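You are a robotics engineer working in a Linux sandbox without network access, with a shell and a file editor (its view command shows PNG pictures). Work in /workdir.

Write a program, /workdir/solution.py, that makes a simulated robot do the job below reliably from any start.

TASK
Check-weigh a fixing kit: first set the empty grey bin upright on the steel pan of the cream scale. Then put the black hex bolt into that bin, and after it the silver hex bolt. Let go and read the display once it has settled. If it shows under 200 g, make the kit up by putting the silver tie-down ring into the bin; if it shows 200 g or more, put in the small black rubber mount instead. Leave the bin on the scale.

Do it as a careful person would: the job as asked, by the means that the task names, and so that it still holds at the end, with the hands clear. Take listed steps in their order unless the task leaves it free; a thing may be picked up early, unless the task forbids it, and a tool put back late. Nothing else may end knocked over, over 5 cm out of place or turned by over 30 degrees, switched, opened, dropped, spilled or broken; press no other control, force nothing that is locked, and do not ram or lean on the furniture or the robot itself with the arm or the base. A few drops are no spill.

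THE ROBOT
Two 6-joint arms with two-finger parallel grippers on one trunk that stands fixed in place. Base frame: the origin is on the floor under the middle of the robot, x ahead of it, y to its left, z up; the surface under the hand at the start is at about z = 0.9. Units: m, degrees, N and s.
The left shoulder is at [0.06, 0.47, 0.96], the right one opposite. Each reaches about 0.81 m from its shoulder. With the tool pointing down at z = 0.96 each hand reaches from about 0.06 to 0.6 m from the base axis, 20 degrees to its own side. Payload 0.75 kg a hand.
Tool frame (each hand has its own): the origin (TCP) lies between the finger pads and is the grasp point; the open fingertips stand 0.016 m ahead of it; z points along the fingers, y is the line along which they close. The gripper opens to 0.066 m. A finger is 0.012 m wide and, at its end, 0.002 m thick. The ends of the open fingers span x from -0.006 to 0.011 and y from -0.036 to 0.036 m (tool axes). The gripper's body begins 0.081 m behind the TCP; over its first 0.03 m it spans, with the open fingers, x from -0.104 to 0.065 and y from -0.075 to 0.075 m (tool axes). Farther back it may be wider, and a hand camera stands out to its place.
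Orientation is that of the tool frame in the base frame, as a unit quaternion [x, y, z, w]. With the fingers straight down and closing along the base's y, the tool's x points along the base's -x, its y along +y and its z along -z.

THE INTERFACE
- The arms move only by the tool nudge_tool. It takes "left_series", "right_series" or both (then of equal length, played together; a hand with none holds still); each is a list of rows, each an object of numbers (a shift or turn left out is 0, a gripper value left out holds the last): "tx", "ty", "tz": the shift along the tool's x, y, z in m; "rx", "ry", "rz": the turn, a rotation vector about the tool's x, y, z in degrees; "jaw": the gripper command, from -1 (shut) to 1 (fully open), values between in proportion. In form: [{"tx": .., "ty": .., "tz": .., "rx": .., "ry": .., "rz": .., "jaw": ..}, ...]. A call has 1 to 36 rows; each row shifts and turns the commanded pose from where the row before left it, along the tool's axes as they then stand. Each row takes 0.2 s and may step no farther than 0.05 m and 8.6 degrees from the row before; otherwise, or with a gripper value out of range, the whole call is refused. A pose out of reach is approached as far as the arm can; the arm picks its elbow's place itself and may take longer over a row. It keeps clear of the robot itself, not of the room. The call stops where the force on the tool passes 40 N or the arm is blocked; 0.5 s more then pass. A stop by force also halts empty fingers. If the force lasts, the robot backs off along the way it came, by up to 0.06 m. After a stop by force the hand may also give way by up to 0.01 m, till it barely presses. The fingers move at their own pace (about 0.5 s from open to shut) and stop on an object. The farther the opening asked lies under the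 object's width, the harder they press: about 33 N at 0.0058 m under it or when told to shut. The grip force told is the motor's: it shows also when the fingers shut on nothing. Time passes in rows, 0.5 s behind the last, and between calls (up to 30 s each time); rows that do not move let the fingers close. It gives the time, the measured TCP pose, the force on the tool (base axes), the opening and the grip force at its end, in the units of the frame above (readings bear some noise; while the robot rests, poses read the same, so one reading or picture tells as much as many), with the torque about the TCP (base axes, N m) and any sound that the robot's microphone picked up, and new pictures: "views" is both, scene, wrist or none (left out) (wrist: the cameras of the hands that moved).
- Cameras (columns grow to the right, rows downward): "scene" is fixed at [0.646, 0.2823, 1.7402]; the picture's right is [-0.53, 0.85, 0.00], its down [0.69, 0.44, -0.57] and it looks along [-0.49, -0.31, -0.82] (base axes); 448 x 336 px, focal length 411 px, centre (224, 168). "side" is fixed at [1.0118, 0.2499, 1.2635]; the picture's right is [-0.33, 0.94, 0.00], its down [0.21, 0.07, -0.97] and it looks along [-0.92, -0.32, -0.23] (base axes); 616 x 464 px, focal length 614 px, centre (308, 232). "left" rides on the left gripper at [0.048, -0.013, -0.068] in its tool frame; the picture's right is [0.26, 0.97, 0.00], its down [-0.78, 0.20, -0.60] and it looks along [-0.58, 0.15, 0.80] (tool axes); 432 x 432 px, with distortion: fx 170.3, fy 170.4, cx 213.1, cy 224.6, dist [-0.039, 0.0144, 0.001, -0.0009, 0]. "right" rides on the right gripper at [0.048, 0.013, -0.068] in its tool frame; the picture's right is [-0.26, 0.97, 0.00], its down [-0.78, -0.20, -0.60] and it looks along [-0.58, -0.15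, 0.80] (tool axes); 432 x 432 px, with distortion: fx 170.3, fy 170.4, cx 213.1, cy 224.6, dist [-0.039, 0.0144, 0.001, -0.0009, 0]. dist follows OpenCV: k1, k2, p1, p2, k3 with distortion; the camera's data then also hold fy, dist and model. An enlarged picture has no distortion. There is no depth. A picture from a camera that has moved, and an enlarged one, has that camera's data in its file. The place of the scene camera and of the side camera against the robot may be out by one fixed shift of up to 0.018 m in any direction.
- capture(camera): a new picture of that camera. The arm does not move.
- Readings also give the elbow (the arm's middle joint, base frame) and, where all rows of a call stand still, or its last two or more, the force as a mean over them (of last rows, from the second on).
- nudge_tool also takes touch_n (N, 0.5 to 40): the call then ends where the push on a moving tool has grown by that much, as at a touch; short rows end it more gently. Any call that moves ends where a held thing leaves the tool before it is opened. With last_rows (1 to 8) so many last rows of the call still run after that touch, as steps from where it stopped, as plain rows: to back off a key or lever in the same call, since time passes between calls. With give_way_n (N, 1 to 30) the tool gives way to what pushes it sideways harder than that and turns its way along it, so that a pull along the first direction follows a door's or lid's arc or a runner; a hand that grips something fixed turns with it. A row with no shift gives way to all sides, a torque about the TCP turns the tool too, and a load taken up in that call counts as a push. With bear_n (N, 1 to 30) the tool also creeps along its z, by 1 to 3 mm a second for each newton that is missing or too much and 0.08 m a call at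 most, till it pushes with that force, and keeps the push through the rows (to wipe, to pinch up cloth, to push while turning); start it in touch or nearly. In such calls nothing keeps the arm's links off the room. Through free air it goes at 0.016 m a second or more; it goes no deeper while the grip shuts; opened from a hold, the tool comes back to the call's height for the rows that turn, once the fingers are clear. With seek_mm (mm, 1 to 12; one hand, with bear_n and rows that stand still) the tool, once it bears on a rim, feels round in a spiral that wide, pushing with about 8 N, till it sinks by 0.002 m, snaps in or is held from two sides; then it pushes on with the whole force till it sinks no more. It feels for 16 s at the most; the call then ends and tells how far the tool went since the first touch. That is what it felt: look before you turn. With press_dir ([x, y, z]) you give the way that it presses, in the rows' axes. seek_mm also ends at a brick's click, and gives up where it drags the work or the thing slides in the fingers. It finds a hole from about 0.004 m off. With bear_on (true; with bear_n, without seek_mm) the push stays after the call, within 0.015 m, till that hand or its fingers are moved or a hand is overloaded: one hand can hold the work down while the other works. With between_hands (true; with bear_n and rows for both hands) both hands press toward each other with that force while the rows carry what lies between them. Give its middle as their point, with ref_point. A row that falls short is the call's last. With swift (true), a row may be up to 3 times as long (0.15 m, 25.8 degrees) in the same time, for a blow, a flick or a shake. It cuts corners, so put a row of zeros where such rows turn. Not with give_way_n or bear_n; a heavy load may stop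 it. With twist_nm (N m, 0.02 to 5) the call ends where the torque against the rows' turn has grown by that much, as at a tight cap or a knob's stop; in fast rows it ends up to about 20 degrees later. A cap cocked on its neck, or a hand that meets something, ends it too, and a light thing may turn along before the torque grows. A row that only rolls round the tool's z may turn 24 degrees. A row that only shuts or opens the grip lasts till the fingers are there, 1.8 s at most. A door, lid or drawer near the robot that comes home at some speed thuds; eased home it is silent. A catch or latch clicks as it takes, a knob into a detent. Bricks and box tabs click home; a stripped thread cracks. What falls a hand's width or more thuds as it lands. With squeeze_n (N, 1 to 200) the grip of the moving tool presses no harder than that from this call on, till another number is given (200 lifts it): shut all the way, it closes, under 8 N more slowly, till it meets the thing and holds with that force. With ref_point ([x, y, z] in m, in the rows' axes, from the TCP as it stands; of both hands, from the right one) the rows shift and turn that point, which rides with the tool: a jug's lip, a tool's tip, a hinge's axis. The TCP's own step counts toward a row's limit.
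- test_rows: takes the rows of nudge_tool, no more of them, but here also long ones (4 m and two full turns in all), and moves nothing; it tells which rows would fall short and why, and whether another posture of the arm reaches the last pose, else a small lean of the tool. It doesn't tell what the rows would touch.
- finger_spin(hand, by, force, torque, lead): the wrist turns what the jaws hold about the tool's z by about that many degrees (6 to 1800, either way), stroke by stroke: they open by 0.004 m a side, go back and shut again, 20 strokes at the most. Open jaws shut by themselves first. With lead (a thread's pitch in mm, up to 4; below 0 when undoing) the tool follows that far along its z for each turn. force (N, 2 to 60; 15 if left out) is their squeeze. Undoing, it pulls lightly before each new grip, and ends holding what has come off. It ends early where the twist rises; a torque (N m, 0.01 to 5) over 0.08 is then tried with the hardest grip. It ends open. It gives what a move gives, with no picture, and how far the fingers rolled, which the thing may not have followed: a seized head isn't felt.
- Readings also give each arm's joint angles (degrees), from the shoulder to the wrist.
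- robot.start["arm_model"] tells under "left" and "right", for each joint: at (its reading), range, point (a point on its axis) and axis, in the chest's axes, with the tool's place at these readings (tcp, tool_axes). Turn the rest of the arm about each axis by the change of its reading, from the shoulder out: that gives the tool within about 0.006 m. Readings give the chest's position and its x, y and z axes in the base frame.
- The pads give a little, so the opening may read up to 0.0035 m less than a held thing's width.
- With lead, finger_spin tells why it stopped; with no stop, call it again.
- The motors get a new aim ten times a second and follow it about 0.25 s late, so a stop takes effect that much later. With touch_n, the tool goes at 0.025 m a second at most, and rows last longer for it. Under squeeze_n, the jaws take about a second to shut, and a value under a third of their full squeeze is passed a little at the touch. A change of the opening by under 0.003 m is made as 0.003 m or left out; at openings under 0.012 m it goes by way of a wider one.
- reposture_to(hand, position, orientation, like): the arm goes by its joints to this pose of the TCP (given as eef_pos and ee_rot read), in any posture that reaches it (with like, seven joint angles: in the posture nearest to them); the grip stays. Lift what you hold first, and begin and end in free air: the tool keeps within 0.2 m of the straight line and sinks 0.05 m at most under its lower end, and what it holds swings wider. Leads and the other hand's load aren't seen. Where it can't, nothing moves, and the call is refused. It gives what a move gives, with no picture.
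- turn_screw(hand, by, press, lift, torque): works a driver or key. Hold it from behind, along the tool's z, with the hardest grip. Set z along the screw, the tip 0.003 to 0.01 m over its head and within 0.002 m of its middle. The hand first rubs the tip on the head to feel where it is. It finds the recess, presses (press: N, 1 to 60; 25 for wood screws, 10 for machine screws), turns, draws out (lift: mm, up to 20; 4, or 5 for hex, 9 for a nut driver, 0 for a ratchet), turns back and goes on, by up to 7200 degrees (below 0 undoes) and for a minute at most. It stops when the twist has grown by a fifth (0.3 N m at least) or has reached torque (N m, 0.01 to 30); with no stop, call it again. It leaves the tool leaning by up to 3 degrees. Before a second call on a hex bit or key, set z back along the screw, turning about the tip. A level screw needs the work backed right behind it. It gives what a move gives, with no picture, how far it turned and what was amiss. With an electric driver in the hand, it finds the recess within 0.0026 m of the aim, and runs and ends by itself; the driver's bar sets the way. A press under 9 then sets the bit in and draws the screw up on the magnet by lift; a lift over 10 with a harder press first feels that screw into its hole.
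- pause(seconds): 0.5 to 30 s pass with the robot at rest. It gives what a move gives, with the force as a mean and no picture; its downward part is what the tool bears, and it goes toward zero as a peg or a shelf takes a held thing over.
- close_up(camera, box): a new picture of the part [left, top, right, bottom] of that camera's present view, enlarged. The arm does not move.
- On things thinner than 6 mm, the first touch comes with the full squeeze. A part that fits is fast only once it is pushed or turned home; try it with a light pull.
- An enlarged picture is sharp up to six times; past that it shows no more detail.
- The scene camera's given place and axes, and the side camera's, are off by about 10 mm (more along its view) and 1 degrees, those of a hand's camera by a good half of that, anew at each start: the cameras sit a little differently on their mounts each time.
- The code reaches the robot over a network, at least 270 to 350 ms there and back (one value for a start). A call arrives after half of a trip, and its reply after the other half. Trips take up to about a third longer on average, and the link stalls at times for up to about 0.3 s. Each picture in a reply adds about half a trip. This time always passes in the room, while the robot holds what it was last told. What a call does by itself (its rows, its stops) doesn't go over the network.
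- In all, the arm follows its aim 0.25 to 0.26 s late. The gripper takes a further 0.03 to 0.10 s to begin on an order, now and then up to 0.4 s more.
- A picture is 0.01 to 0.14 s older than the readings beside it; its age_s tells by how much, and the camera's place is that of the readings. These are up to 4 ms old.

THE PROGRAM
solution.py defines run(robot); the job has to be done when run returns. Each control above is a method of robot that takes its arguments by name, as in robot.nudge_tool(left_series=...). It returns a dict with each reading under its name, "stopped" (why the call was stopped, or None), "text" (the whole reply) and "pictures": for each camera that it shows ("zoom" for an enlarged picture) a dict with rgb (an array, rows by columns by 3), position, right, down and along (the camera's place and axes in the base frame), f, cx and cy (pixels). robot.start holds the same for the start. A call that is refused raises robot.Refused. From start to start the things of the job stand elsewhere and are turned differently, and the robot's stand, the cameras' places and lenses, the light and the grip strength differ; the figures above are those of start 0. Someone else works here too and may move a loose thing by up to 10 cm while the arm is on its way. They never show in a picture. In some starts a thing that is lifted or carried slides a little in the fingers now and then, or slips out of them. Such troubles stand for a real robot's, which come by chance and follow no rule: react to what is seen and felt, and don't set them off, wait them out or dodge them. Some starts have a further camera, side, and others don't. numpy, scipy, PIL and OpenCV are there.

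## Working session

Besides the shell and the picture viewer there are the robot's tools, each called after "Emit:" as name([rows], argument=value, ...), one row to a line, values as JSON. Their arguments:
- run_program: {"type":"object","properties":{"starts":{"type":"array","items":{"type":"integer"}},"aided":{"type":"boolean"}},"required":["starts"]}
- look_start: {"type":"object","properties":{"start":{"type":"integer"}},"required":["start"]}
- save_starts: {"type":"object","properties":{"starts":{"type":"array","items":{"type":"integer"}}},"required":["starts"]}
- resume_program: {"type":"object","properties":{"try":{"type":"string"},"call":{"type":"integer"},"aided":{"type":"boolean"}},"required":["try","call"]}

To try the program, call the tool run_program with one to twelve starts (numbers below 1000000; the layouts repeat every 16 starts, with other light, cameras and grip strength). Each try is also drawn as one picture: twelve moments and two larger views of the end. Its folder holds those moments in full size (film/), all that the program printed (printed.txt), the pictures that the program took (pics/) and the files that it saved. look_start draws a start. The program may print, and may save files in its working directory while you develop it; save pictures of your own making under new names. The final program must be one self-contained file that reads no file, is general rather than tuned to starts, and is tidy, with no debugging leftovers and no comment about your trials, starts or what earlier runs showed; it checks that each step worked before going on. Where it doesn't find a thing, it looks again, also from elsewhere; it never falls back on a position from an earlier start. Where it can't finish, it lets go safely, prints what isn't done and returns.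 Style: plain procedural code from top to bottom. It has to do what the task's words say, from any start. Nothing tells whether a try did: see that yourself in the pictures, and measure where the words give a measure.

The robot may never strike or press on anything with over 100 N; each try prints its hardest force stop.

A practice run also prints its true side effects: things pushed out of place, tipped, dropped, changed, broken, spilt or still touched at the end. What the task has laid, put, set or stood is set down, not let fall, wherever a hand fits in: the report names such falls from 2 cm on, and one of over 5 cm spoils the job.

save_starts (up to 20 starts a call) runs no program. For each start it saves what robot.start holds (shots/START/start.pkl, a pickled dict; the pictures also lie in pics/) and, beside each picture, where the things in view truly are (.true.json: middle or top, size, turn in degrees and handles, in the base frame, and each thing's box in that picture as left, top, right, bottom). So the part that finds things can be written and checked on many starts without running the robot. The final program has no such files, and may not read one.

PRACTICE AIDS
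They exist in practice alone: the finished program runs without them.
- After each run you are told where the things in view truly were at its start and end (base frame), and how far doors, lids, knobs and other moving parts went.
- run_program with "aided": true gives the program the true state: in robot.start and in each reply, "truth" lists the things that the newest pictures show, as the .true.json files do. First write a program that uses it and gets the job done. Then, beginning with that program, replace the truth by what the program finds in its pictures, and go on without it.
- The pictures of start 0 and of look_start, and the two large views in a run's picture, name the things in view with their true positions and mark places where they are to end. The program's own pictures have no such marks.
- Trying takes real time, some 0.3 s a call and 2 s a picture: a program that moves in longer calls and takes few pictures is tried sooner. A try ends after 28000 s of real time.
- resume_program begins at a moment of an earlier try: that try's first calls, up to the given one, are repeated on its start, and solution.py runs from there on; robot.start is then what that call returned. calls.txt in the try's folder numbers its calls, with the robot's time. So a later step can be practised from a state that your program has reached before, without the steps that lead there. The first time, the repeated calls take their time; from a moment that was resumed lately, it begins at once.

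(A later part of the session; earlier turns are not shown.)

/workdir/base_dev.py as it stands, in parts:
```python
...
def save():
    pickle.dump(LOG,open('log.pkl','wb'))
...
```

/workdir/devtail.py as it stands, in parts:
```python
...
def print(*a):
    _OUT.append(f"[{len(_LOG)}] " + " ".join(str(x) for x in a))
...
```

Emit:
run_program(starts=[100,101,102,103,104,105,106,107,108,109,110,111], aided=false)

```text
start 100: the program ran to its end; ended at 311 s after 185 calls; force stops 0; side effects: none; picture: runs/014_start100/film.png
truly, at the start (base frame, m): parts bin middle [0.406, 0.316, 0.925], turned -85.0 degrees; parts scale pan top [0.465, -0.05, 0.941], turned -90.0 degrees; hex bolt middle [0.514, -0.357, 0.907], turned -45.0 degrees; hex bolt middle [0.526, -0.435, 0.907], turned 156.0 degrees; tie-down ring middle [0.376, -0.225, 0.907], turned 51.0 degrees; rubber mount middle [0.31, -0.42, 0.92], turned 50.0 degrees; scale tare button middle [0.367, -0.105, 0.935], slid to -0.0 (shut 0.0, open 0.002); parts scale middle [0.44, -0.05, 0.92], turned -90.0 degrees; insulating tape middle [0.57, 0.14, 0.909], turned -90.0 degrees; test battery middle [0.59, 0.05, 0.927], turned -93.0 degrees; wire connector middle [0.57, -0.07, 0.908], turned -60.0 degrees; wire connector middle [0.6, -0.11, 0.908], turned -100.0 degrees; first pronged nut middle [0.6, -0.22, 0.925], slid to 0.0 (shut 0.0, open 0.008); mounting block middle [0.6, -0.22, 0.909], turned -87.0 degrees; test probe middle [0.615, 0.225, 0.905], turned -180.0 degrees; test battery middle [0.665, 0.05, 0.927], turned -91.0 degrees
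truly, at the end (base frame, m): parts bin middle [0.454, -0.043, 0.966], turned 179.0 degrees; parts scale pan top [0.465, -0.05, 0.941], turned -90.0 degrees; hex bolt middle [0.444, -0.008, 0.952], turned 26.0 degrees; hex bolt middle [0.479, -0.077, 0.952], turned -113.0 degrees; tie-down ring middle [0.448, -0.048, 0.952], turned 98.0 degrees; rubber mount middle [0.31, -0.42, 0.92], turned 50.0 degrees; scale tare button middle [0.367, -0.105, 0.935], slid to -0.0 (shut 0.0, open 0.002); strip fuse middle [0.57, 0.42, 0.906], turned -93.0 degrees; second pronged nut middle [0.6, -0.32, 0.925], slid to 0.0 (shut 0.0, open 0.008); parts scale middle [0.44, -0.05, 0.92], turned -90.0 degrees; third pronged nut middle [0.6, -0.42, 0.925], slid to 0.0 (shut 0.0, open 0.008); mounting block middle [0.6, -0.32, 0.909], turned -92.0 degrees; mounting block middle [0.6, -0.42, 0.909], turned -95.0 degrees; first pronged nut middle [0.6, -0.22, 0.925], slid to 0.0 (shut 0.0, open 0.008)
truly, parts that move: scale tare button slides from 0 (shut) to 2 (open) mm: -0 at the start, -0 to -0 on the way, -0 at the end; first pronged nut slides from 0 (shut) to 8 (open) mm: 0 at the start, 0 to 0 on the way, 0 at the end; second pronged nut slides from 0 (shut) to 8 (open) mm: 0 at the start, 0 to 0 on the way, 0 at the end; third pronged nut slides from 0 (shut) to 8 (open) mm: 0 at the start, 0 to 0 on the way, 0 at the end; relays drawer slides from 0 (shut) to 368 (open) mm: 0 at the start, 0 to 0 on the way, 0 at the end
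With both bolts the display shows 155 g, so the tie-down ring goes in.
The kit is made up and weighs 215 g.

start 101: the program ran to its end; ended at 266 s after 167 calls; force stops 0; side effects: none; picture: runs/014_start101/film.png
truly, at the start (base frame, m): parts bin middle [0.376, 0.282, 0.925], turned 174.0 degrees; parts scale pan top [0.415, 0.0, 0.941], turned -90.0 degrees; hex bolt middle [0.474, -0.279, 0.907], turned 38.0 degrees; hex bolt middle [0.306, -0.327, 0.907], turned -59.0 degrees; tie-down ring middle [0.333, -0.16, 0.907], turned 64.0 degrees; rubber mount middle [0.358, -0.264, 0.92], turned 175.0 degrees; scale tare button middle [0.317, -0.055, 0.935], slid to -0.0 (shut 0.0, open 0.002); parts scale middle [0.39, 0.0, 0.92], turned -90.0 degrees; test battery middle [0.54, 0.1, 0.927], turned -93.0 degrees; wire connector middle [0.52, -0.02, 0.908], turned -60.0 degrees; insulating tape middle [0.52, 0.19, 0.909], turned -90.0 degrees; first pronged nut middle [0.55, -0.17, 0.925], slid to 0.0 (shut 0.0, open 0.008); mounting block middle [0.55, -0.17, 0.909], turned -87.0 degrees; wire connector middle [0.55, -0.06, 0.908], turned -100.0 degrees; second pronged nut middle [0.55, -0.27, 0.925], slid to 0.0 (shut 0.0, open 0.008); mounting block middle [0.55, -0.27, 0.909], turned -92.0 degrees
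truly, at the end (base frame, m): parts bin middle [0.414, -0.007, 0.966], turned -179.0 degrees; parts scale pan top [0.415, 0.0, 0.941], turned -90.0 degrees; hex bolt middle [0.434, -0.037, 0.952], turned 81.0 degrees; hex bolt middle [0.41, -0.024, 0.952], turned 80.0 degrees; tie-down ring middle [0.426, -0.001, 0.957], turned 114.0 degrees; rubber mount middle [0.358, -0.264, 0.92], turned 175.0 degrees; scale tare button middle [0.317, -0.055, 0.935], slid to -0.0 (shut 0.0, open 0.002); third pronged nut middle [0.55, -0.37, 0.925], slid to 0.0 (shut 0.0, open 0.008); second pronged nut middle [0.55, -0.27, 0.925], slid to 0.0 (shut 0.0, open 0.008); strip fuse middle [0.52, 0.47, 0.906], turned -93.0 degrees; mounting block middle [0.55, -0.37, 0.909], turned -95.0 degrees; mounting block middle [0.55, -0.27, 0.909], turned -92.0 degrees; puck light middle [0.53, -0.5, 0.908], turned -90.0 degrees; insulating tape middle [0.52, 0.19, 0.909], turned -90.0 degrees; first pronged nut middle [0.55, -0.17, 0.925], slid to 0.0 (shut 0.0, open 0.008); test probe middle [0.565, 0.345, 0.905], turned 180.0 degrees
truly, parts that move: scale tare button slides from 0 (shut) to 2 (open) mm: -0 at the start, -0 to -0 on the way, -0 at the end; first pronged nut slides from 0 (shut) to 8 (open) mm: 0 at the start, 0 to 0 on the way, 0 at the end; second pronged nut slides from 0 (shut) to 8 (open) mm: 0 at the start, 0 to 0 on the way, 0 at the end; third pronged nut slides from 0 (shut) to 8 (open) mm: 0 at the start, 0 to 0 on the way, 0 at the end
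With both bolts the display shows 155 g, so the tie-down ring goes in.
The kit is made up and weighs 215 g.

start 102: the program ran to its end; ended at 282 s after 169 calls; force stops 0; side effects: none; picture: runs/014_start102/film.png
truly, at the start (base frame, m): parts bin middle [0.423, 0.256, 0.925], turned -169.0 degrees; parts scale pan top [0.465, 0.05, 0.941], turned -90.0 degrees; hex bolt middle [0.491, -0.168, 0.907], turned -35.0 degrees; hex bolt middle [0.436, -0.084, 0.907], turned -106.0 degrees; tie-down ring middle [0.347, -0.088, 0.907], turned 69.0 degrees; rubber mount middle [0.334, -0.36, 0.92], turned 146.0 degrees; scale tare button middle [0.367, -0.005, 0.935], slid to -0.0 (shut 0.0, open 0.002); parts scale middle [0.44, 0.05, 0.92], turned -90.0 degrees; insulating tape middle [0.57, 0.24, 0.909], turned -90.0 degrees; test battery middle [0.59, 0.15, 0.927], turned -93.0 degrees; first pronged nut middle [0.6, -0.12, 0.925], slid to 0.0 (shut 0.0, open 0.008); wire connector middle [0.57, 0.03, 0.908], turned -60.0 degrees; mounting block middle [0.6, -0.12, 0.909], turned -87.0 degrees; second pronged nut middle [0.6, -0.22, 0.925], slid to 0.0 (shut 0.0, open 0.008); wire connector middle [0.6, -0.01, 0.908], turned -100.0 degrees; mounting block middle [0.6, -0.22, 0.909], turned -92.0 degrees
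truly, at the end (base frame, m): parts bin middle [0.462, 0.035, 0.966], turned -179.0 degrees; parts scale pan top [0.465, 0.05, 0.941], turned -90.0 degrees; hex bolt middle [0.462, 0.023, 0.952], turned 92.0 degrees; hex bolt middle [0.48, 0.039, 0.952], turned -113.0 degrees; tie-down ring middle [0.461, 0.058, 0.959], turned -51.0 degrees; rubber mount middle [0.334, -0.36, 0.92], turned 146.0 degrees; scale tare button middle [0.367, -0.005, 0.935], slid to -0.0 (shut 0.0, open 0.002); third pronged nut middle [0.6, -0.32, 0.925], slid to 0.0 (shut 0.0, open 0.008); puck light middle [0.58, -0.45, 0.908], turned -90.0 degrees; insulating tape middle [0.57, 0.24, 0.909], turned -90.0 degrees; mounting block middle [0.6, -0.32, 0.909], turned -95.0 degrees; parts scale middle [0.44, 0.05, 0.92], turned -90.0 degrees
truly, parts that move: scale tare button slides from 0 (shut) to 2 (open) mm: -0 at the start, -0 to -0 on the way, -0 at the end; first pronged nut slides from 0 (shut) to 8 (open) mm: 0 at the start, 0 to 0 on the way, 0 at the end; second pronged nut slides from 0 (shut) to 8 (open) mm: 0 at the start, 0 to 0 on the way, 0 at the end; third pronged nut slides from 0 (shut) to 8 (open) mm: 0 at the start, 0 to 0 on the way, 0 at the end
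With both bolts the display shows 155 g, so the tie-down ring goes in.
The kit is made up and weighs 215 g.

start 103: the program ran to its end; ended at 302 s after 185 calls; force stops 0; side effects: none; picture: runs/014_start103/film.png
truly, at the start (base frame, m): parts bin middle [0.38, 0.298, 0.925], turned -136.0 degrees; parts scale pan top [0.415, 0.0, 0.941], turned -90.0 degrees; hex bolt middle [0.34, -0.247, 0.907], turned 105.0 degrees; hex bolt middle [0.453, -0.272, 0.907], turned -1.0 degrees; tie-down ring middle [0.336, -0.144, 0.907], turned -155.0 degrees; rubber mount middle [0.24, -0.33, 0.92], turned -149.0 degrees; scale tare button middle [0.317, -0.055, 0.935], slid to -0.0 (shut 0.0, open 0.002); parts scale middle [0.39, 0.0, 0.92], turned -90.0 degrees; first pronged nut middle [0.55, -0.17, 0.925], slid to 0.0 (shut 0.0, open 0.008); mounting block middle [0.55, -0.17, 0.909], turned -87.0 degrees; second pronged nut middle [0.55, -0.27, 0.925], slid to 0.0 (shut 0.0, open 0.008); mounting block middle [0.55, -0.27, 0.909], turned -92.0 degrees; test battery middle [0.54, 0.1, 0.927], turned -93.0 degrees; wire connector middle [0.52, -0.02, 0.908], turned -60.0 degrees; insulating tape middle [0.52, 0.19, 0.909], turned -90.0 degrees; wire connector middle [0.55, -0.06, 0.908], turned -100.0 degrees
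truly, at the end (base frame, m): parts bin middle [0.408, -0.009, 0.966], turned -180.0 degrees; parts scale pan top [0.415, 0.0, 0.941], turned -90.0 degrees; hex bolt middle [0.4, -0.035, 0.952], turned 85.0 degrees; hex bolt middle [0.39, 0.025, 0.952], turned 34.0 degrees; tie-down ring middle [0.413, -0.011, 0.958], turned 113.0 degrees; rubber mount middle [0.24, -0.33, 0.92], turned -149.0 degrees; third pronged nut middle [0.55, -0.37, 0.925], slid to 0.0 (shut 0.0, open 0.008); mounting block middle [0.55, -0.37, 0.909], turned -95.0 degrees; scale tare button middle [0.317, -0.055, 0.935], slid to -0.0 (shut 0.0, open 0.002); second pronged nut middle [0.55, -0.27, 0.925], slid to 0.0 (shut 0.0, open 0.008); strip fuse middle [0.52, 0.47, 0.906], turned -93.0 degrees; puck light middle [0.53, -0.5, 0.908], turned -90.0 degrees; mounting block middle [0.55, -0.27, 0.909], turned -92.0 degrees; insulating tape middle [0.52, 0.19, 0.909], turned -90.0 degrees; test probe middle [0.565, 0.345, 0.905], turned 180.0 degrees; strip fuse middle [0.56, 0.47, 0.906], turned -93.0 degrees
truly, parts that move: scale tare button slides from 0 (shut) to 2 (open) mm: -0 at the start, -0 to -0 on the way, -0 at the end; first pronged nut slides from 0 (shut) to 8 (open) mm: 0 at the start, 0 to 0 on the way, 0 at the end; second pronged nut slides from 0 (shut) to 8 (open) mm: 0 at the start, 0 to 0 on the way, 0 at the end; third pronged nut slides from 0 (shut) to 8 (open) mm: 0 at the start, 0 to 0 on the way, 0 at the end
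With both bolts the display shows 155 g, so the tie-down ring goes in.
The kit is made up and weighs 215 g.

start 104: the program ran to its end; ended at 268 s after 167 calls; force stops 0; side effects: none; picture: runs/014_start104/film.png
truly, at the start (base frame, m): parts bin middle [0.427, 0.315, 0.925], turned 90.0 degrees; parts scale pan top [0.465, 0.05, 0.941], turned -90.0 degrees; hex bolt middle [0.534, -0.154, 0.907], turned 25.0 degrees; hex bolt middle [0.44, -0.269, 0.907], turned 32.0 degrees; tie-down ring middle [0.309, -0.122, 0.907], turned 170.0 degrees; rubber mount middle [0.433, -0.186, 0.92], turned 4.0 degrees; scale tare button middle [0.367, -0.005, 0.935], slid to -0.0 (shut 0.0, open 0.002); parts scale middle [0.44, 0.05, 0.92], turned -90.0 degrees; test battery middle [0.59, 0.15, 0.927], turned -93.0 degrees; insulating tape middle [0.57, 0.24, 0.909], turned -90.0 degrees; wire connector middle [0.57, 0.03, 0.908], turned -60.0 degrees; first pronged nut middle [0.6, -0.12, 0.925], slid to 0.0 (shut 0.0, open 0.008); mounting block middle [0.6, -0.12, 0.909], turned -87.0 degrees; second pronged nut middle [0.6, -0.22, 0.925], slid to 0.0 (shut 0.0, open 0.008); wire connector middle [0.6, -0.01, 0.908], turned -100.0 degrees; mounting block middle [0.6, -0.22, 0.909], turned -92.0 degrees
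truly, at the end (base frame, m): parts bin middle [0.461, 0.033, 0.966], turned 1.0 degrees; parts scale pan top [0.465, 0.05, 0.941], turned -90.0 degrees; hex bolt middle [0.471, 0.066, 0.951], turned 44.0 degrees; hex bolt middle [0.488, 0.052, 0.952], turned 50.0 degrees; tie-down ring middle [0.472, 0.06, 0.964], turned 122.0 degrees; rubber mount middle [0.433, -0.186, 0.92], turned 4.0 degrees; scale tare button middle [0.367, -0.005, 0.935], slid to -0.0 (shut 0.0, open 0.002); parts scale middle [0.44, 0.05, 0.92], turned -90.0 degrees; insulating tape middle [0.57, 0.24, 0.909], turned -90.0 degrees; puck light middle [0.58, -0.45, 0.908], turned -90.0 degrees; third pronged nut middle [0.6, -0.32, 0.925], slid to 0.0 (shut 0.0, open 0.008)
truly, parts that move: scale tare button slides from 0 (shut) to 2 (open) mm: -0 at the start, -0 to -0 on the way, -0 at the end; first pronged nut slides from 0 (shut) to 8 (open) mm: 0 at the start, 0 to 0 on the way, 0 at the end; second pronged nut slides from 0 (shut) to 8 (open) mm: 0 at the start, 0 to 0 on the way, 0 at the end; third pronged nut slides from 0 (shut) to 8 (open) mm: 0 at the start, 0 to 0 on the way, 0 at the end
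With both bolts the display shows 155 g, so the tie-down ring goes in.
The kit is made up and weighs 215 g.

start 105: the program ran to its end; ended at 279 s after 163 calls; force stops 0; side effects: none; picture: runs/014_start105/film.png
truly, at the start (base frame, m): parts bin middle [0.316, 0.308, 0.925], turned 97.0 degrees; parts scale pan top [0.415, 0.0, 0.941], turned -90.0 degrees; hex bolt middle [0.396, -0.154, 0.907], turned -142.0 degrees; hex bolt middle [0.39, -0.343, 0.907], turned -70.0 degrees; tie-down ring middle [0.281, -0.19, 0.907], turned -20.0 degrees; rubber mount middle [0.278, -0.393, 0.92], turned 88.0 degrees; scale tare button middle [0.317, -0.055, 0.935], slid to -0.0 (shut 0.0, open 0.002); parts scale middle [0.39, 0.0, 0.92], turned -90.0 degrees; test battery middle [0.54, 0.1, 0.927], turned -93.0 degrees; insulating tape middle [0.52, 0.19, 0.909], turned -90.0 degrees; wire connector middle [0.52, -0.02, 0.908], turned -60.0 degrees; first pronged nut middle [0.55, -0.17, 0.925], slid to 0.0 (shut 0.0, open 0.008); mounting block middle [0.55, -0.17, 0.909], turned -87.0 degrees; wire connector middle [0.55, -0.06, 0.908], turned -100.0 degrees; second pronged nut middle [0.55, -0.27, 0.925], slid to 0.0 (shut 0.0, open 0.008); mounting block middle [0.55, -0.27, 0.909], turned -92.0 degrees
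truly, at the end (base frame, m): parts bin middle [0.403, -0.008, 0.966], turned 178.0 degrees; parts scale pan top [0.415, 0.0, 0.941], turned -90.0 degrees; hex bolt middle [0.368, -0.035, 0.951], turned -77.0 degrees; hex bolt middle [0.425, -0.035, 0.952], turned 77.0 degrees; tie-down ring middle [0.407, -0.016, 0.958], turned -96.0 degrees; rubber mount middle [0.278, -0.393, 0.92], turned 88.0 degrees; scale tare button middle [0.317, -0.055, 0.935], slid to -0.0 (shut 0.0, open 0.002); third pronged nut middle [0.55, -0.37, 0.925], slid to 0.0 (shut 0.0, open 0.008); second pronged nut middle [0.55, -0.27, 0.925], slid to 0.0 (shut 0.0, open 0.008); mounting block middle [0.55, -0.37, 0.909], turned -95.0 degrees; strip fuse middle [0.52, 0.47, 0.906], turned -93.0 degrees; mounting block middle [0.55, -0.27, 0.909], turned -92.0 degrees; puck light middle [0.53, -0.5, 0.908], turned -90.0 degrees; insulating tape middle [0.52, 0.19, 0.909], turned -90.0 degrees; test probe middle [0.565, 0.345, 0.905], turned 180.0 degrees; strip fuse middle [0.56, 0.47, 0.906], turned -93.0 degrees
truly, parts that move: scale tare button slides from 0 (shut) to 2 (open) mm: -0 at the start, -0 to -0 on the way, -0 at the end; first pronged nut slides from 0 (shut) to 8 (open) mm: 0 at the start, 0 to 0 on the way, 0 at the end; second pronged nut slides from 0 (shut) to 8 (open) mm: 0 at the start, 0 to 0 on the way, 0 at the end; third pronged nut slides from 0 (shut) to 8 (open) mm: 0 at the start, 0 to 0 on the way, 0 at the end
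With both bolts the display shows 155 g, so the tie-down ring goes in.
The kit is made up and weighs 215 g.

start 106: the program ran to its end; ended at 258 s after 161 calls; force stops 0; side effects: none; picture: runs/014_start106/film.png
truly, at the start (base frame, m): parts bin middle [0.339, 0.215, 0.925], turned -69.0 degrees; parts scale pan top [0.415, 0.0, 0.941], turned -90.0 degrees; hex bolt middle [0.463, -0.283, 0.907], turned -93.0 degrees; hex bolt middle [0.401, -0.253, 0.907], turned 138.0 degrees; tie-down ring middle [0.315, -0.198, 0.907], turned 26.0 degrees; rubber mount middle [0.254, -0.237, 0.92], turned -89.0 degrees; scale tare button middle [0.317, -0.055, 0.935], slid to -0.0 (shut 0.0, open 0.002); parts scale middle [0.39, 0.0, 0.92], turned -90.0 degrees; test battery middle [0.54, 0.1, 0.927], turned -93.0 degrees; wire connector middle [0.52, -0.02, 0.908], turned -60.0 degrees; first pronged nut middle [0.55, -0.17, 0.925], slid to 0.0 (shut 0.0, open 0.008); second pronged nut middle [0.55, -0.27, 0.925], slid to 0.0 (shut 0.0, open 0.008); mounting block middle [0.55, -0.17, 0.909], turned -87.0 degrees; insulating tape middle [0.52, 0.19, 0.909], turned -90.0 degrees; mounting block middle [0.55, -0.27, 0.909], turned -92.0 degrees; wire connector middle [0.55, -0.06, 0.908], turned -100.0 degrees
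truly, at the end (base frame, m): parts bin middle [0.406, -0.015, 0.966], turned -1.0 degrees; parts scale pan top [0.415, 0.0, 0.941], turned -90.0 degrees; hex bolt middle [0.427, -0.056, 0.951], turned -119.0 degrees; hex bolt middle [0.385, -0.04, 0.952], turned -86.0 degrees; tie-down ring middle [0.406, -0.013, 0.959], turned 126.0 degrees; rubber mount middle [0.254, -0.237, 0.92], turned -89.0 degrees; scale tare button middle [0.317, -0.055, 0.935], slid to -0.0 (shut 0.0, open 0.002); third pronged nut middle [0.55, -0.37, 0.925], slid to 0.0 (shut 0.0, open 0.008); strip fuse middle [0.52, 0.47, 0.906], turned -93.0 degrees; second pronged nut middle [0.55, -0.27, 0.925], slid to 0.0 (shut 0.0, open 0.008); mounting block middle [0.55, -0.37, 0.909], turned -95.0 degrees; mounting block middle [0.55, -0.27, 0.909], turned -92.0 degrees; insulating tape middle [0.52, 0.19, 0.909], turned -90.0 degrees; puck light middle [0.53, -0.5, 0.908], turned -90.0 degrees; first pronged nut middle [0.55, -0.17, 0.925], slid to 0.0 (shut 0.0, open 0.008); strip fuse middle [0.56, 0.47, 0.906], turned -93.0 degrees
truly, parts that move: scale tare button slides from 0 (shut) to 2 (open) mm: -0 at the start, -0 to -0 on the way, -0 at the end; first pronged nut slides from 0 (shut) to 8 (open) mm: 0 at the start, 0 to 0 on the way, 0 at the end; second pronged nut slides from 0 (shut) to 8 (open) mm: 0 at the start, 0 to 0 on the way, 0 at the end; third pronged nut slides from 0 (shut) to 8 (open) mm: 0 at the start, 0 to 0 on the way, 0 at the end
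With both bolts the display shows 155 g, so the tie-down ring goes in.
The kit is made up and weighs 215 g.

start 107: the program ran to its end; ended at 263 s after 166 calls; force stops 0; side effects: none; picture: runs/014_start107/film.png
truly, at the start (base frame, m): parts bin middle [0.357, 0.202, 0.925], turned 108.0 degrees; parts scale pan top [0.415, 0.0, 0.941], turned -90.0 degrees; hex bolt middle [0.39, -0.15, 0.907], turned -108.0 degrees; hex bolt middle [0.434, -0.148, 0.907], turned -86.0 degrees; tie-down ring middle [0.284, -0.176, 0.907], turned 127.0 degrees; rubber mount middle [0.26, -0.372, 0.92], turned -63.0 degrees; scale tare button middle [0.317, -0.055, 0.935], slid to -0.0 (shut 0.0, open 0.002); parts scale middle [0.39, 0.0, 0.92], turned -90.0 degrees; first pronged nut middle [0.55, -0.17, 0.925], slid to 0.0 (shut 0.0, open 0.008); mounting block middle [0.55, -0.17, 0.909], turned -87.0 degrees; second pronged nut middle [0.55, -0.27, 0.925], slid to 0.0 (shut 0.0, open 0.008); test battery middle [0.54, 0.1, 0.927], turned -93.0 degrees; mounting block middle [0.55, -0.27, 0.909], turned -92.0 degrees; insulating tape middle [0.52, 0.19, 0.909], turned -90.0 degrees; wire connector middle [0.52, -0.02, 0.908], turned -60.0 degrees; wire connector middle [0.55, -0.06, 0.908], turned -100.0 degrees
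truly, at the end (base frame, m): parts bin middle [0.414, -0.011, 0.966], turned -180.0 degrees; parts scale pan top [0.415, 0.0, 0.941], turned -90.0 degrees; hex bolt middle [0.441, -0.049, 0.952], turned -105.0 degrees; hex bolt middle [0.429, 0.021, 0.952], turned -104.0 degrees; tie-down ring middle [0.392, -0.009, 0.952], turned 118.0 degrees; rubber mount middle [0.26, -0.372, 0.92], turned -63.0 degrees; scale tare button middle [0.317, -0.055, 0.935], slid to -0.0 (shut 0.0, open 0.002); third pronged nut middle [0.55, -0.37, 0.925], slid to 0.0 (shut 0.0, open 0.008); second pronged nut middle [0.55, -0.27, 0.925], slid to 0.0 (shut 0.0, open 0.008); strip fuse middle [0.52, 0.47, 0.906], turned -93.0 degrees; mounting block middle [0.55, -0.37, 0.909], turned -95.0 degrees; mounting block middle [0.55, -0.27, 0.909], turned -92.0 degrees; insulating tape middle [0.52, 0.19, 0.909], turned -90.0 degrees; puck light middle [0.53, -0.5, 0.908], turned -90.0 degrees; test probe middle [0.565, 0.345, 0.905], turned 180.0 degrees; first pronged nut middle [0.55, -0.17, 0.925], slid to 0.0 (shut 0.0, open 0.008)
truly, parts that move: scale tare button slides from 0 (shut) to 2 (open) mm: -0 at the start, -0 to -0 on the way, -0 at the end; first pronged nut slides from 0 (shut) to 8 (open) mm: 0 at the start, 0 to 0 on the way, 0 at the end; second pronged nut slides from 0 (shut) to 8 (open) mm: 0 at the start, 0 to 0 on the way, 0 at the end; third pronged nut slides from 0 (shut) to 8 (open) mm: 0 at the start, 0 to 0 on the way, 0 at the end; relays drawer slides from 0 (shut) to 368 (open) mm: 0 at the start, 0 to 0 on the way, 0 at the end
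With both bolts the display shows 155 g, so the tie-down ring goes in.
The kit is made up and weighs 215 g.

start 108: the program ran to its end; ended at 291 s after 186 calls; force stops 0; side effects: none; picture: runs/014_start108/film.png
truly, at the start (base frame, m): parts bin middle [0.396, 0.277, 0.925], turned 161.0 degrees; parts scale pan top [0.415, -0.05, 0.941], turned -90.0 degrees; hex bolt middle [0.387, -0.346, 0.907], turned 96.0 degrees; hex bolt middle [0.355, -0.423, 0.907], turned 22.0 degrees; tie-down ring middle [0.25, -0.243, 0.907], turned -150.0 degrees; rubber mount middle [0.288, -0.316, 0.92], turned 8.0 degrees; scale tare button middle [0.317, -0.105, 0.935], slid to -0.0 (shut 0.0, open 0.002); parts scale middle [0.39, -0.05, 0.92], turned -90.0 degrees; test battery middle [0.54, 0.05, 0.927], turned -93.0 degrees; insulating tape middle [0.52, 0.14, 0.909], turned -90.0 degrees; wire connector middle [0.52, -0.07, 0.908], turned -60.0 degrees; first pronged nut middle [0.55, -0.22, 0.925], slid to 0.0 (shut 0.0, open 0.008); mounting block middle [0.55, -0.22, 0.909], turned -87.0 degrees; second pronged nut middle [0.55, -0.32, 0.925], slid to 0.0 (shut 0.0, open 0.008); mounting block middle [0.55, -0.32, 0.909], turned -92.0 degrees; wire connector middle [0.55, -0.11, 0.908], turned -100.0 degrees
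truly, at the end (base frame, m): parts bin middle [0.412, -0.039, 0.966], turned 180.0 degrees; parts scale pan top [0.415, -0.05, 0.941], turned -90.0 degrees; hex bolt middle [0.434, -0.08, 0.952], turned -109.0 degrees; hex bolt middle [0.402, -0.054, 0.952], turned 96.0 degrees; tie-down ring middle [0.431, -0.029, 0.952], turned -74.0 degrees; rubber mount middle [0.288, -0.316, 0.92], turned 8.0 degrees; scale tare button middle [0.317, -0.105, 0.935], slid to -0.0 (shut 0.0, open 0.002); second pronged nut middle [0.55, -0.32, 0.925], slid to 0.0 (shut 0.0, open 0.008); strip fuse middle [0.52, 0.42, 0.906], turned -93.0 degrees; third pronged nut middle [0.55, -0.42, 0.925], slid to 0.0 (shut 0.0, open 0.008); mounting block middle [0.55, -0.32, 0.909], turned -92.0 degrees; mounting block middle [0.55, -0.42, 0.909], turned -95.0 degrees; first pronged nut middle [0.55, -0.22, 0.925], slid to 0.0 (shut 0.0, open 0.008); parts scale middle [0.39, -0.05, 0.92], turned -90.0 degrees; mounting block middle [0.55, -0.22, 0.909], turned -87.0 degrees; strip fuse middle [0.56, 0.42, 0.906], turned -93.0 degrees
truly, parts that move: scale tare button slides from 0 (shut) to 2 (open) mm: -0 at the start, -0 to -0 on the way, -0 at the end; first pronged nut slides from 0 (shut) to 8 (open) mm: 0 at the start, 0 to 0 on the way, 0 at the end; second pronged nut slides from 0 (shut) to 8 (open) mm: 0 at the start, 0 to 0 on the way, 0 at the end; third pronged nut slides from 0 (shut) to 8 (open) mm: 0 at the start, 0 to 0 on the way, 0 at the end
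With both bolts the display shows 155 g, so the tie-down ring goes in.
The kit is made up and weighs 215 g.

start 109: the program ran to its end; ended at 300 s after 184 calls; force stops 0; side effects: none; picture: runs/014_start109/film.png
truly, at the start (base frame, m): parts bin middle [0.392, 0.356, 0.925], turned 17.0 degrees; parts scale pan top [0.465, 0.05, 0.941], turned -90.0 degrees; hex bolt middle [0.427, -0.154, 0.907], turned -116.0 degrees; hex bolt middle [0.368, -0.258, 0.907], turned -7.0 degrees; tie-down ring middle [0.298, -0.086, 0.907], turned -171.0 degrees; rubber mount middle [0.501, -0.264, 0.92], turned 92.0 degrees; scale tare button middle [0.367, -0.005, 0.935], slid to -0.0 (shut 0.0, open 0.002); parts scale middle [0.44, 0.05, 0.92], turned -90.0 degrees; test battery middle [0.59, 0.15, 0.927], turned -93.0 degrees; insulating tape middle [0.57, 0.24, 0.909], turned -90.0 degrees; wire connector middle [0.57, 0.03, 0.908], turned -60.0 degrees; first pronged nut middle [0.6, -0.12, 0.925], slid to 0.0 (shut 0.0, open 0.008); mounting block middle [0.6, -0.12, 0.909], turned -87.0 degrees; wire connector middle [0.6, -0.01, 0.908], turned -100.0 degrees; second pronged nut middle [0.6, -0.22, 0.925], slid to 0.0 (shut 0.0, open 0.008); test battery middle [0.665, 0.15, 0.927], turned -91.0 degrees
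truly, at the end (base frame, m): parts bin middle [0.46, 0.035, 0.966], turned 0.0 degrees; parts scale pan top [0.465, 0.05, 0.941], turned -90.0 degrees; hex bolt middle [0.497, 0.042, 0.951], turned -112.0 degrees; hex bolt middle [0.468, 0.026, 0.952], turned 85.0 degrees; tie-down ring middle [0.46, 0.057, 0.957], turned 104.0 degrees; rubber mount middle [0.501, -0.264, 0.92], turned 92.0 degrees; scale tare button middle [0.367, -0.005, 0.935], slid to -0.0 (shut 0.0, open 0.002); insulating tape middle [0.57, 0.24, 0.909], turned -90.0 degrees; third pronged nut middle [0.6, -0.32, 0.925], slid to 0.0 (shut 0.0, open 0.008); parts scale middle [0.44, 0.05, 0.92], turned -90.0 degrees; puck light middle [0.58, -0.45, 0.908], turned -90.0 degrees; mounting block middle [0.6, -0.32, 0.909], turned -95.0 degrees; strip fuse middle [0.57, 0.52, 0.906], turned -93.0 degrees
truly, parts that move: scale tare button slides from 0 (shut) to 2 (open) mm: -0 at the start, -0 to -0 on the way, -0 at the end; first pronged nut slides from 0 (shut) to 8 (open) mm: 0 at the start, 0 to 0 on the way, 0 at the end; second pronged nut slides from 0 (shut) to 8 (open) mm: 0 at the start, 0 to 0 on the way, 0 at the end; third pronged nut slides from 0 (shut) to 8 (open) mm: 0 at the start, 0 to 0 on the way, 0 at the end; pliers drawer slides from 0 (shut) to 368 (open) mm: 0 at the start, 0 to 0 on the way, 0 at the end
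With both bolts the display shows 155 g, so the tie-down ring goes in.
The kit is made up and weighs 215 g.

start 110: the program ran to its end; ended at 283 s after 171 calls; force stops 0; side effects: none; picture: runs/014_start110/film.png
truly, at the start (base frame, m): parts bin middle [0.395, 0.276, 0.925], turned 31.0 degrees; parts scale pan top [0.415, 0.0, 0.941], turned -90.0 degrees; hex bolt middle [0.311, -0.235, 0.907], turned -58.0 degrees; hex bolt middle [0.453, -0.349, 0.907], turned 1.0 degrees; tie-down ring middle [0.252, -0.134, 0.907], turned -4.0 degrees; rubber mount middle [0.367, -0.213, 0.92], turned 142.0 degrees; scale tare button middle [0.317, -0.055, 0.935], slid to -0.0 (shut 0.0, open 0.002); parts scale middle [0.39, 0.0, 0.92], turned -90.0 degrees; test battery middle [0.54, 0.1, 0.927], turned -93.0 degrees; insulating tape middle [0.52, 0.19, 0.909], turned -90.0 degrees; wire connector middle [0.52, -0.02, 0.908], turned -60.0 degrees; first pronged nut middle [0.55, -0.17, 0.925], slid to 0.0 (shut 0.0, open 0.008); mounting block middle [0.55, -0.17, 0.909], turned -87.0 degrees; wire connector middle [0.55, -0.06, 0.908], turned -100.0 degrees; second pronged nut middle [0.55, -0.27, 0.925], slid to 0.0 (shut 0.0, open 0.008); test battery middle [0.615, 0.1, 0.927], turned -91.0 degrees
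truly, at the end (base frame, m): parts bin middle [0.407, -0.007, 0.966], turned 1.0 degrees; parts scale pan top [0.415, 0.0, 0.941], turned -90.0 degrees; hex bolt middle [0.407, -0.023, 0.952], turned 93.0 degrees; hex bolt middle [0.395, 0.031, 0.952], turned 31.0 degrees; tie-down ring middle [0.419, 0.005, 0.957], turned -85.0 degrees; rubber mount middle [0.367, -0.213, 0.92], turned 142.0 degrees; third pronged nut middle [0.55, -0.37, 0.925], slid to 0.0 (shut 0.0, open 0.008); scale tare button middle [0.317, -0.055, 0.935], slid to -0.0 (shut 0.0, open 0.002); mounting block middle [0.55, -0.37, 0.909], turned -95.0 degrees; second pronged nut middle [0.55, -0.27, 0.925], slid to 0.0 (shut 0.0, open 0.008); puck light middle [0.53, -0.5, 0.908], turned -90.0 degrees; mounting block middle [0.55, -0.27, 0.909], turned -92.0 degrees; strip fuse middle [0.52, 0.47, 0.906], turned -93.0 degrees; insulating tape middle [0.52, 0.19, 0.909], turned -90.0 degrees; test probe middle [0.565, 0.345, 0.905], turned 180.0 degrees; test probe middle [0.565, 0.275, 0.905], turned -180.0 degrees
truly, parts that move: scale tare button slides from 0 (shut) to 2 (open) mm: -0 at the start, -0 to -0 on the way, -0 at the end; first pronged nut slides from 0 (shut) to 8 (open) mm: 0 at the start, 0 to 0 on the way, 0 at the end; second pronged nut slides from 0 (shut) to 8 (open) mm: 0 at the start, 0 to 0 on the way, 0 at the end; third pronged nut slides from 0 (shut) to 8 (open) mm: 0 at the start, 0 to 0 on the way, 0 at the end; relays drawer slides from 0 (shut) to 368 (open) mm: 0 at the start, 0 to 0 on the way, 0 at the end
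With both bolts the display shows 155 g, so the tie-down ring goes in.
The kit is made up and weighs 215 g.

start 111: the program ran to its end; ended at 269 s after 166 calls; force stops 0; side effects: bolt was dropped, not set down; hex bolt was let fall 7 cm into its place; picture: runs/014_start111/film.png
truly, at the start (base frame, m): parts bin middle [0.391, 0.353, 0.925], turned -22.0 degrees; parts scale pan top [0.465, 0.05, 0.941], turned -90.0 degrees; hex bolt middle [0.525, -0.232, 0.907], turned -55.0 degrees; hex bolt middle [0.352, -0.24, 0.907], turned -67.0 degrees; tie-down ring middle [0.293, -0.055, 0.907], turned 169.0 degrees; rubber mount middle [0.448, -0.281, 0.92], turned -60.0 degrees; scale tare button middle [0.367, -0.005, 0.935], slid to -0.0 (shut 0.0, open 0.002); parts scale middle [0.44, 0.05, 0.92], turned -90.0 degrees; insulating tape middle [0.57, 0.24, 0.909], turned -90.0 degrees; test battery middle [0.59, 0.15, 0.927], turned -93.0 degrees; wire connector middle [0.57, 0.03, 0.908], turned -60.0 degrees; first pronged nut middle [0.6, -0.12, 0.925], slid to 0.0 (shut 0.0, open 0.008); mounting block middle [0.6, -0.12, 0.909], turned -87.0 degrees; second pronged nut middle [0.6, -0.22, 0.925], slid to 0.0 (shut 0.0, open 0.008); mounting block middle [0.6, -0.22, 0.909], turned -92.0 degrees; wire connector middle [0.6, -0.01, 0.908], turned -100.0 degrees
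truly, at the end (base frame, m): parts bin middle [0.462, 0.032, 0.966], turned -2.0 degrees; parts scale pan top [0.465, 0.05, 0.941], turned -90.0 degrees; hex bolt middle [0.476, 0.065, 0.952], turned 39.0 degrees; hex bolt middle [0.488, -0.007, 0.951], turned -160.0 degrees; tie-down ring middle [0.475, 0.048, 0.962], turned 101.0 degrees; rubber mount middle [0.448, -0.281, 0.92], turned -60.0 degrees; scale tare button middle [0.367, -0.005, 0.935], slid to -0.0 (shut 0.0, open 0.002); third pronged nut middle [0.6, -0.32, 0.925], slid to 0.0 (shut 0.0, open 0.008); insulating tape middle [0.57, 0.24, 0.909], turned -90.0 degrees; mounting block middle [0.6, -0.32, 0.909], turned -95.0 degrees; puck light middle [0.58, -0.45, 0.908], turned -90.0 degrees; strip fuse middle [0.57, 0.52, 0.906], turned -93.0 degrees; second pronged nut middle [0.6, -0.22, 0.925], slid to 0.0 (shut 0.0, open 0.008); parts scale middle [0.44, 0.05, 0.92], turned -90.0 degrees; mounting block middle [0.6, -0.22, 0.909], turned -92.0 degrees
truly, parts that move: scale tare button slides from 0 (shut) to 2 (open) mm: -0 at the start, -0 to -0 on the way, -0 at the end; first pronged nut slides from 0 (shut) to 8 (open) mm: 0 at the start, 0 to 0 on the way, 0 at the end; second pronged nut slides from 0 (shut) to 8 (open) mm: 0 at the start, 0 to 0 on the way, 0 at the end; third pronged nut slides from 0 (shut) to 8 (open) mm: 0 at the start, 0 to 0 on the way, 0 at the end; relays drawer slides from 0 (shut) to 368 (open) mm: 0 at the start, 0 to 0 on the way, 0 at the end
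With both bolts the display shows 155 g, so the tie-down ring goes in.
The kit is made up and weighs 215 g.
```

View /workdir/runs/014_start111/film.png

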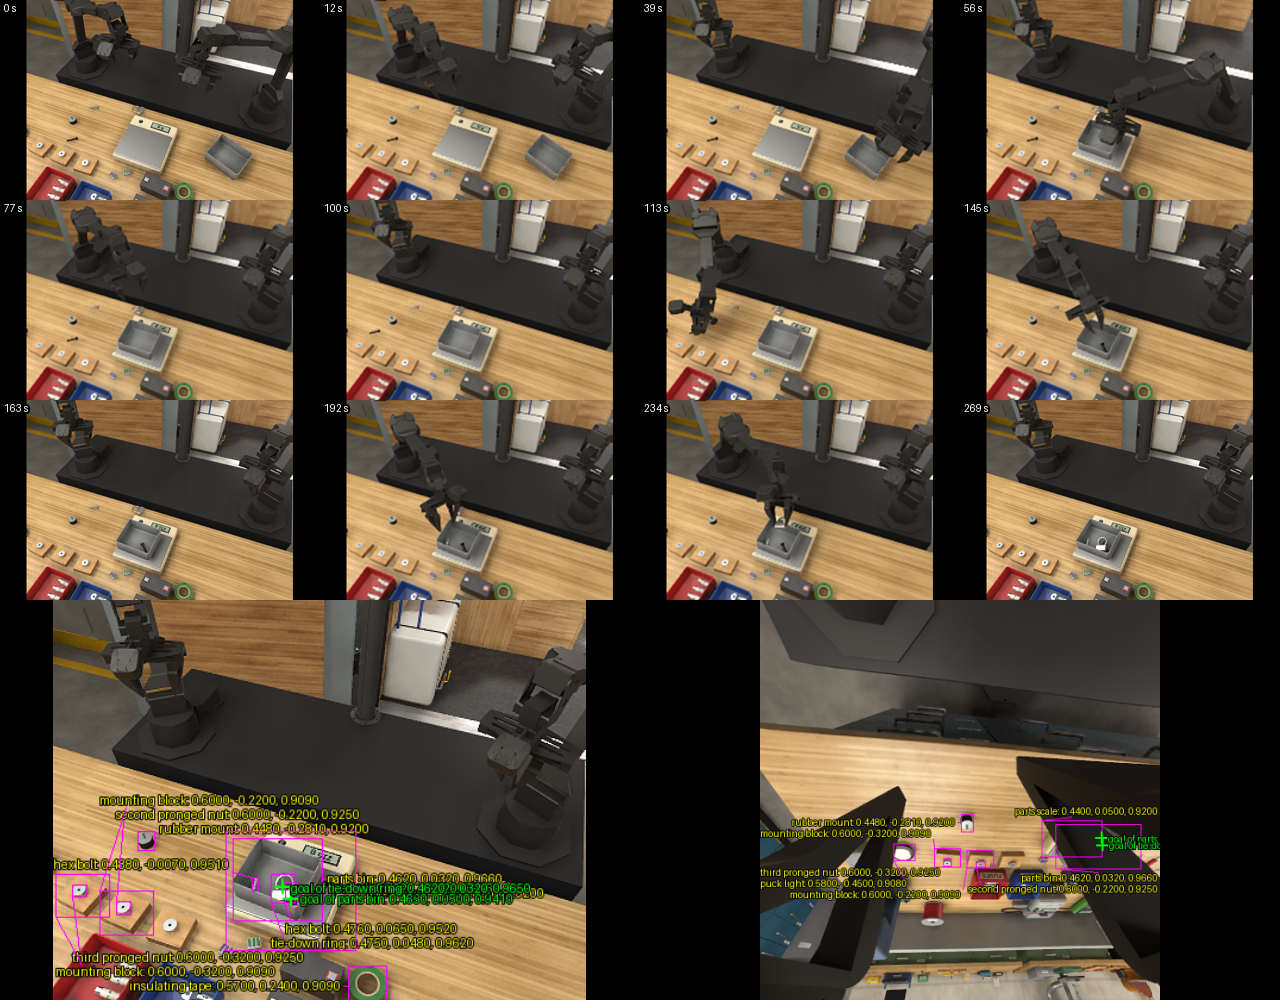

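```bash
cd /workdir && ls runs/014_start111 runs/014_start111/pics | head -120 | tr '\n' ' '; sed -n 40,135p runs/014_start111/calls.txt | awk '{printf "%s:%s:%s ", $1,$2,substr($4,1,3)}'
```

```text
runs/014_start111: calls.txt film film.png pics printed.txt solution.py  runs/014_start111/pics: 000_left.json 000_left.png 000_right.json 000_right.png 000_scene.json 000_scene.png 000_side.json 000_side.png 004_scene.json 004_scene.png 005_zoom.json 005_zoom.png 009_right.json 009_right.png 013_left.json 013_left.png 018_scene.json 018_scene.png 019_zoom.json 019_zoom.png 021_left.json 021_left.png 025_left.json 025_left.png 046_right.json 046_right.png 047_zoom.json 047_zoom.png 050_zoom.json 050_zoom.png 052_right.json 052_right.png 053_zoom.json 053_zoom.png 058_scene.json 058_scene.png 059_zoom.json 059_zoom.png 062_right.json 062_right.png 065_right.json 065_right.png 071_scene.json 071_scene.png 072_zoom.json 072_zoom.png 075_right.json 075_right.png 078_right.json 078_right.png 089_right.json 089_right.png 108_right.json 108_right.png 109_zoom.json 109_zoom.png 112_right.json 112_right.png 113_zoom.json 113_zoom.png 115_zoom.json 115_zoom.png 120_scene.json 120_scene.png 121_zoom.json 121_zoom.png 123_right.json 123_right.png 127_right.json 127_right.png 142_right.json 142_right.png 143_zoom.json 143_zoom.png 145_right.json 145_right.png 146_zoom.json 146_zoom.png 148_zoom.json 148_zoom.png 153_scene.json 153_scene.png 154_zoom.json 154_zoom.png 156_right.json 156_right.png 159_right.json 159_right.png 171_right.json 171_right.png 187_right.json 187_right.png 188_zoom.json 188_zoom.png 191_right.json 191_right.png 192_zoom.json 192_zoom.png 194_zoom.json 194_zoom.png 40:71.6:clo 41:73.1:nud 42:73.4:cap 43:73.8:clo 44:77.2:nud 45:80.7:nud 46:81.7:nud 47:82.0:cap 48:82.4:clo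 49:88.3:nud 50:88.6:cap 51:90.6:nud 52:92.4:nud 53:92.7:cap 54:94.5:nud 55:98.5:nud 56:99.7:nud 57:100.0:cap 58:100.5:clo 59:106.2:nud 60:106.5:cap 61:108.5:nud 62:110.3:nud 63:110.6:cap 64:113.4:nud 65:114.4:nud 66:115.4:nud 67:116.5:nud 68:117.5:nud 69:118.7:nud 70:120.3:nud 71:125.4:nud 72:125.7:cap 73:129.2:nud 74:131.1:nud 75:132.5:nud 76:133.5:nud 77:134.5:nud 78:135.5:nud 79:136.5:nud 80:137.6:nud 81:138.6:nud 82:139.6:nud 83:141.1:nud 84:142.9:nud 85:145.3:nud 86:147.0:nud 87:149.1:nud 88:149.4:cap 89:149.8:clo 90:153.4:nud 91:153.8:cap 92:154.2:clo 93:156.3:pau 94:156.6:clo 95:158.1:nud 96:161.5:nud 97:162.6:nud 98:162.8:cap 99:163.3:clo 100:169.9:nud 101:170.2:cap 102:172.4:nud 103:174.0:nud 104:174.3:cap 105:177.3:nud 106:178.3:nud 107:179.3:nud 108:180.4:nud 109:181.4:nud 110:182.4:nud 111:183.4:nud 112:184.6:nud 113:186.2:nud 114:190.8:nud 115:192.2:nud 116:194.0:nud 117:194.3:cap 118:194.8:clo 119:198.5:nud 120:198.8:cap 121:199.2:clo 122:201.3:pau 123:201.7:clo 124:203.2:nud 125:206.6:nud 126:207.6:nud 127:207.9:cap 128:208.4:clo 129:213.8:nud 130:214.1:cap 131:216.3:nud 132:218.1:nud 133:218.4:cap 134:221.3:nud 135:222.3:nud 
```

```bash
cd /workdir && cp solution.py tmp/solution_v3.py && cat main.py devtail.py > solution.py
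```

```text
(no output)
```

Emit:
run_program(starts=[111], aided=true)

```text
start 111: the program ran to its end; ended at 263 s after 161 calls; force stops 0; side effects: none; picture: runs/015_start111/film.png
truly, at the start (base frame, m): parts bin middle [0.391, 0.353, 0.925], turned -22.0 degrees; parts scale pan top [0.465, 0.05, 0.941], turned -90.0 degrees; hex bolt middle [0.525, -0.232, 0.907], turned -55.0 degrees; hex bolt middle [0.352, -0.24, 0.907], turned -67.0 degrees; tie-down ring middle [0.293, -0.055, 0.907], turned 169.0 degrees; rubber mount middle [0.448, -0.281, 0.92], turned -60.0 degrees; scale tare button middle [0.367, -0.005, 0.935], slid to -0.0 (shut 0.0, open 0.002); parts scale middle [0.44, 0.05, 0.92], turned -90.0 degrees; insulating tape middle [0.57, 0.24, 0.909], turned -90.0 degrees; test battery middle [0.59, 0.15, 0.927], turned -93.0 degrees; wire connector middle [0.57, 0.03, 0.908], turned -60.0 degrees; first pronged nut middle [0.6, -0.12, 0.925], slid to 0.0 (shut 0.0, open 0.008); mounting block middle [0.6, -0.12, 0.909], turned -87.0 degrees; second pronged nut middle [0.6, -0.22, 0.925], slid to 0.0 (shut 0.0, open 0.008); mounting block middle [0.6, -0.22, 0.909], turned -92.0 degrees; wire connector middle [0.6, -0.01, 0.908], turned -100.0 degrees
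truly, at the end (base frame, m): parts bin middle [0.457, 0.037, 0.966], turned 0.0 degrees; parts scale pan top [0.465, 0.05, 0.941], turned -90.0 degrees; hex bolt middle [0.461, 0.027, 0.952], turned 85.0 degrees; hex bolt middle [0.484, 0.061, 0.952], turned -127.0 degrees; tie-down ring middle [0.443, 0.066, 0.952], turned 96.0 degrees; rubber mount middle [0.448, -0.281, 0.92], turned -60.0 degrees; scale tare button middle [0.367, -0.005, 0.935], slid to -0.0 (shut 0.0, open 0.002); third pronged nut middle [0.6, -0.32, 0.925], slid to 0.0 (shut 0.0, open 0.008); insulating tape middle [0.57, 0.24, 0.909], turned -90.0 degrees; puck light middle [0.58, -0.45, 0.908], turned -90.0 degrees; mounting block middle [0.6, -0.32, 0.909], turned -95.0 degrees; strip fuse middle [0.57, 0.52, 0.906], turned -93.0 degrees; second pronged nut middle [0.6, -0.22, 0.925], slid to 0.0 (shut 0.0, open 0.008); parts scale middle [0.44, 0.05, 0.92], turned -90.0 degrees; mounting block middle [0.6, -0.22, 0.909], turned -92.0 degrees
truly, parts that move: scale tare button slides from 0 (shut) to 2 (open) mm: -0 at the start, -0 to -0 on the way, -0 at the end; first pronged nut slides from 0 (shut) to 8 (open) mm: 0 at the start, 0 to 0 on the way, 0 at the end; second pronged nut slides from 0 (shut) to 8 (open) mm: 0 at the start, 0 to 0 on the way, 0 at the end; third pronged nut slides from 0 (shut) to 8 (open) mm: 0 at the start, 0 to 0 on the way, 0 at the end; relays drawer slides from 0 (shut) to 368 (open) mm: 0 at the start, 0 to 0 on the way, 0 at the end
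[159] The kit is made up and weighs 215 g. |
```

```bash
cd /workdir && cat > stub.py <<'E'
import pickle, numpy as np
from PIL import Image
def run(robot):
    s = robot.start
    print({k: v for k, v in s.items() if k.startswith("right") or k in ("stopped", "sound", "time_s")})
    r = robot.capture(camera="right")
    for t in r.get("truth", []):
        if t["name"] in ("hex bolt", "parts bin"):
            print(t["name"], t["centre"], t["yaw"], t["tilt"])
    Image.fromarray(r["pictures"]["right"]["rgb"]).save("r.png")
    z = robot.close_up(camera="right", box=[140, 110, 300, 270])
    Image.fromarray(z["pictures"]["zoom"]["rgb"]).save("z.png")
    pickle.dump({"start": s, "r": r, "z": z}, open("st.pkl", "wb"))
E
cp stub.py solution.py
```

```text
(no output)
```

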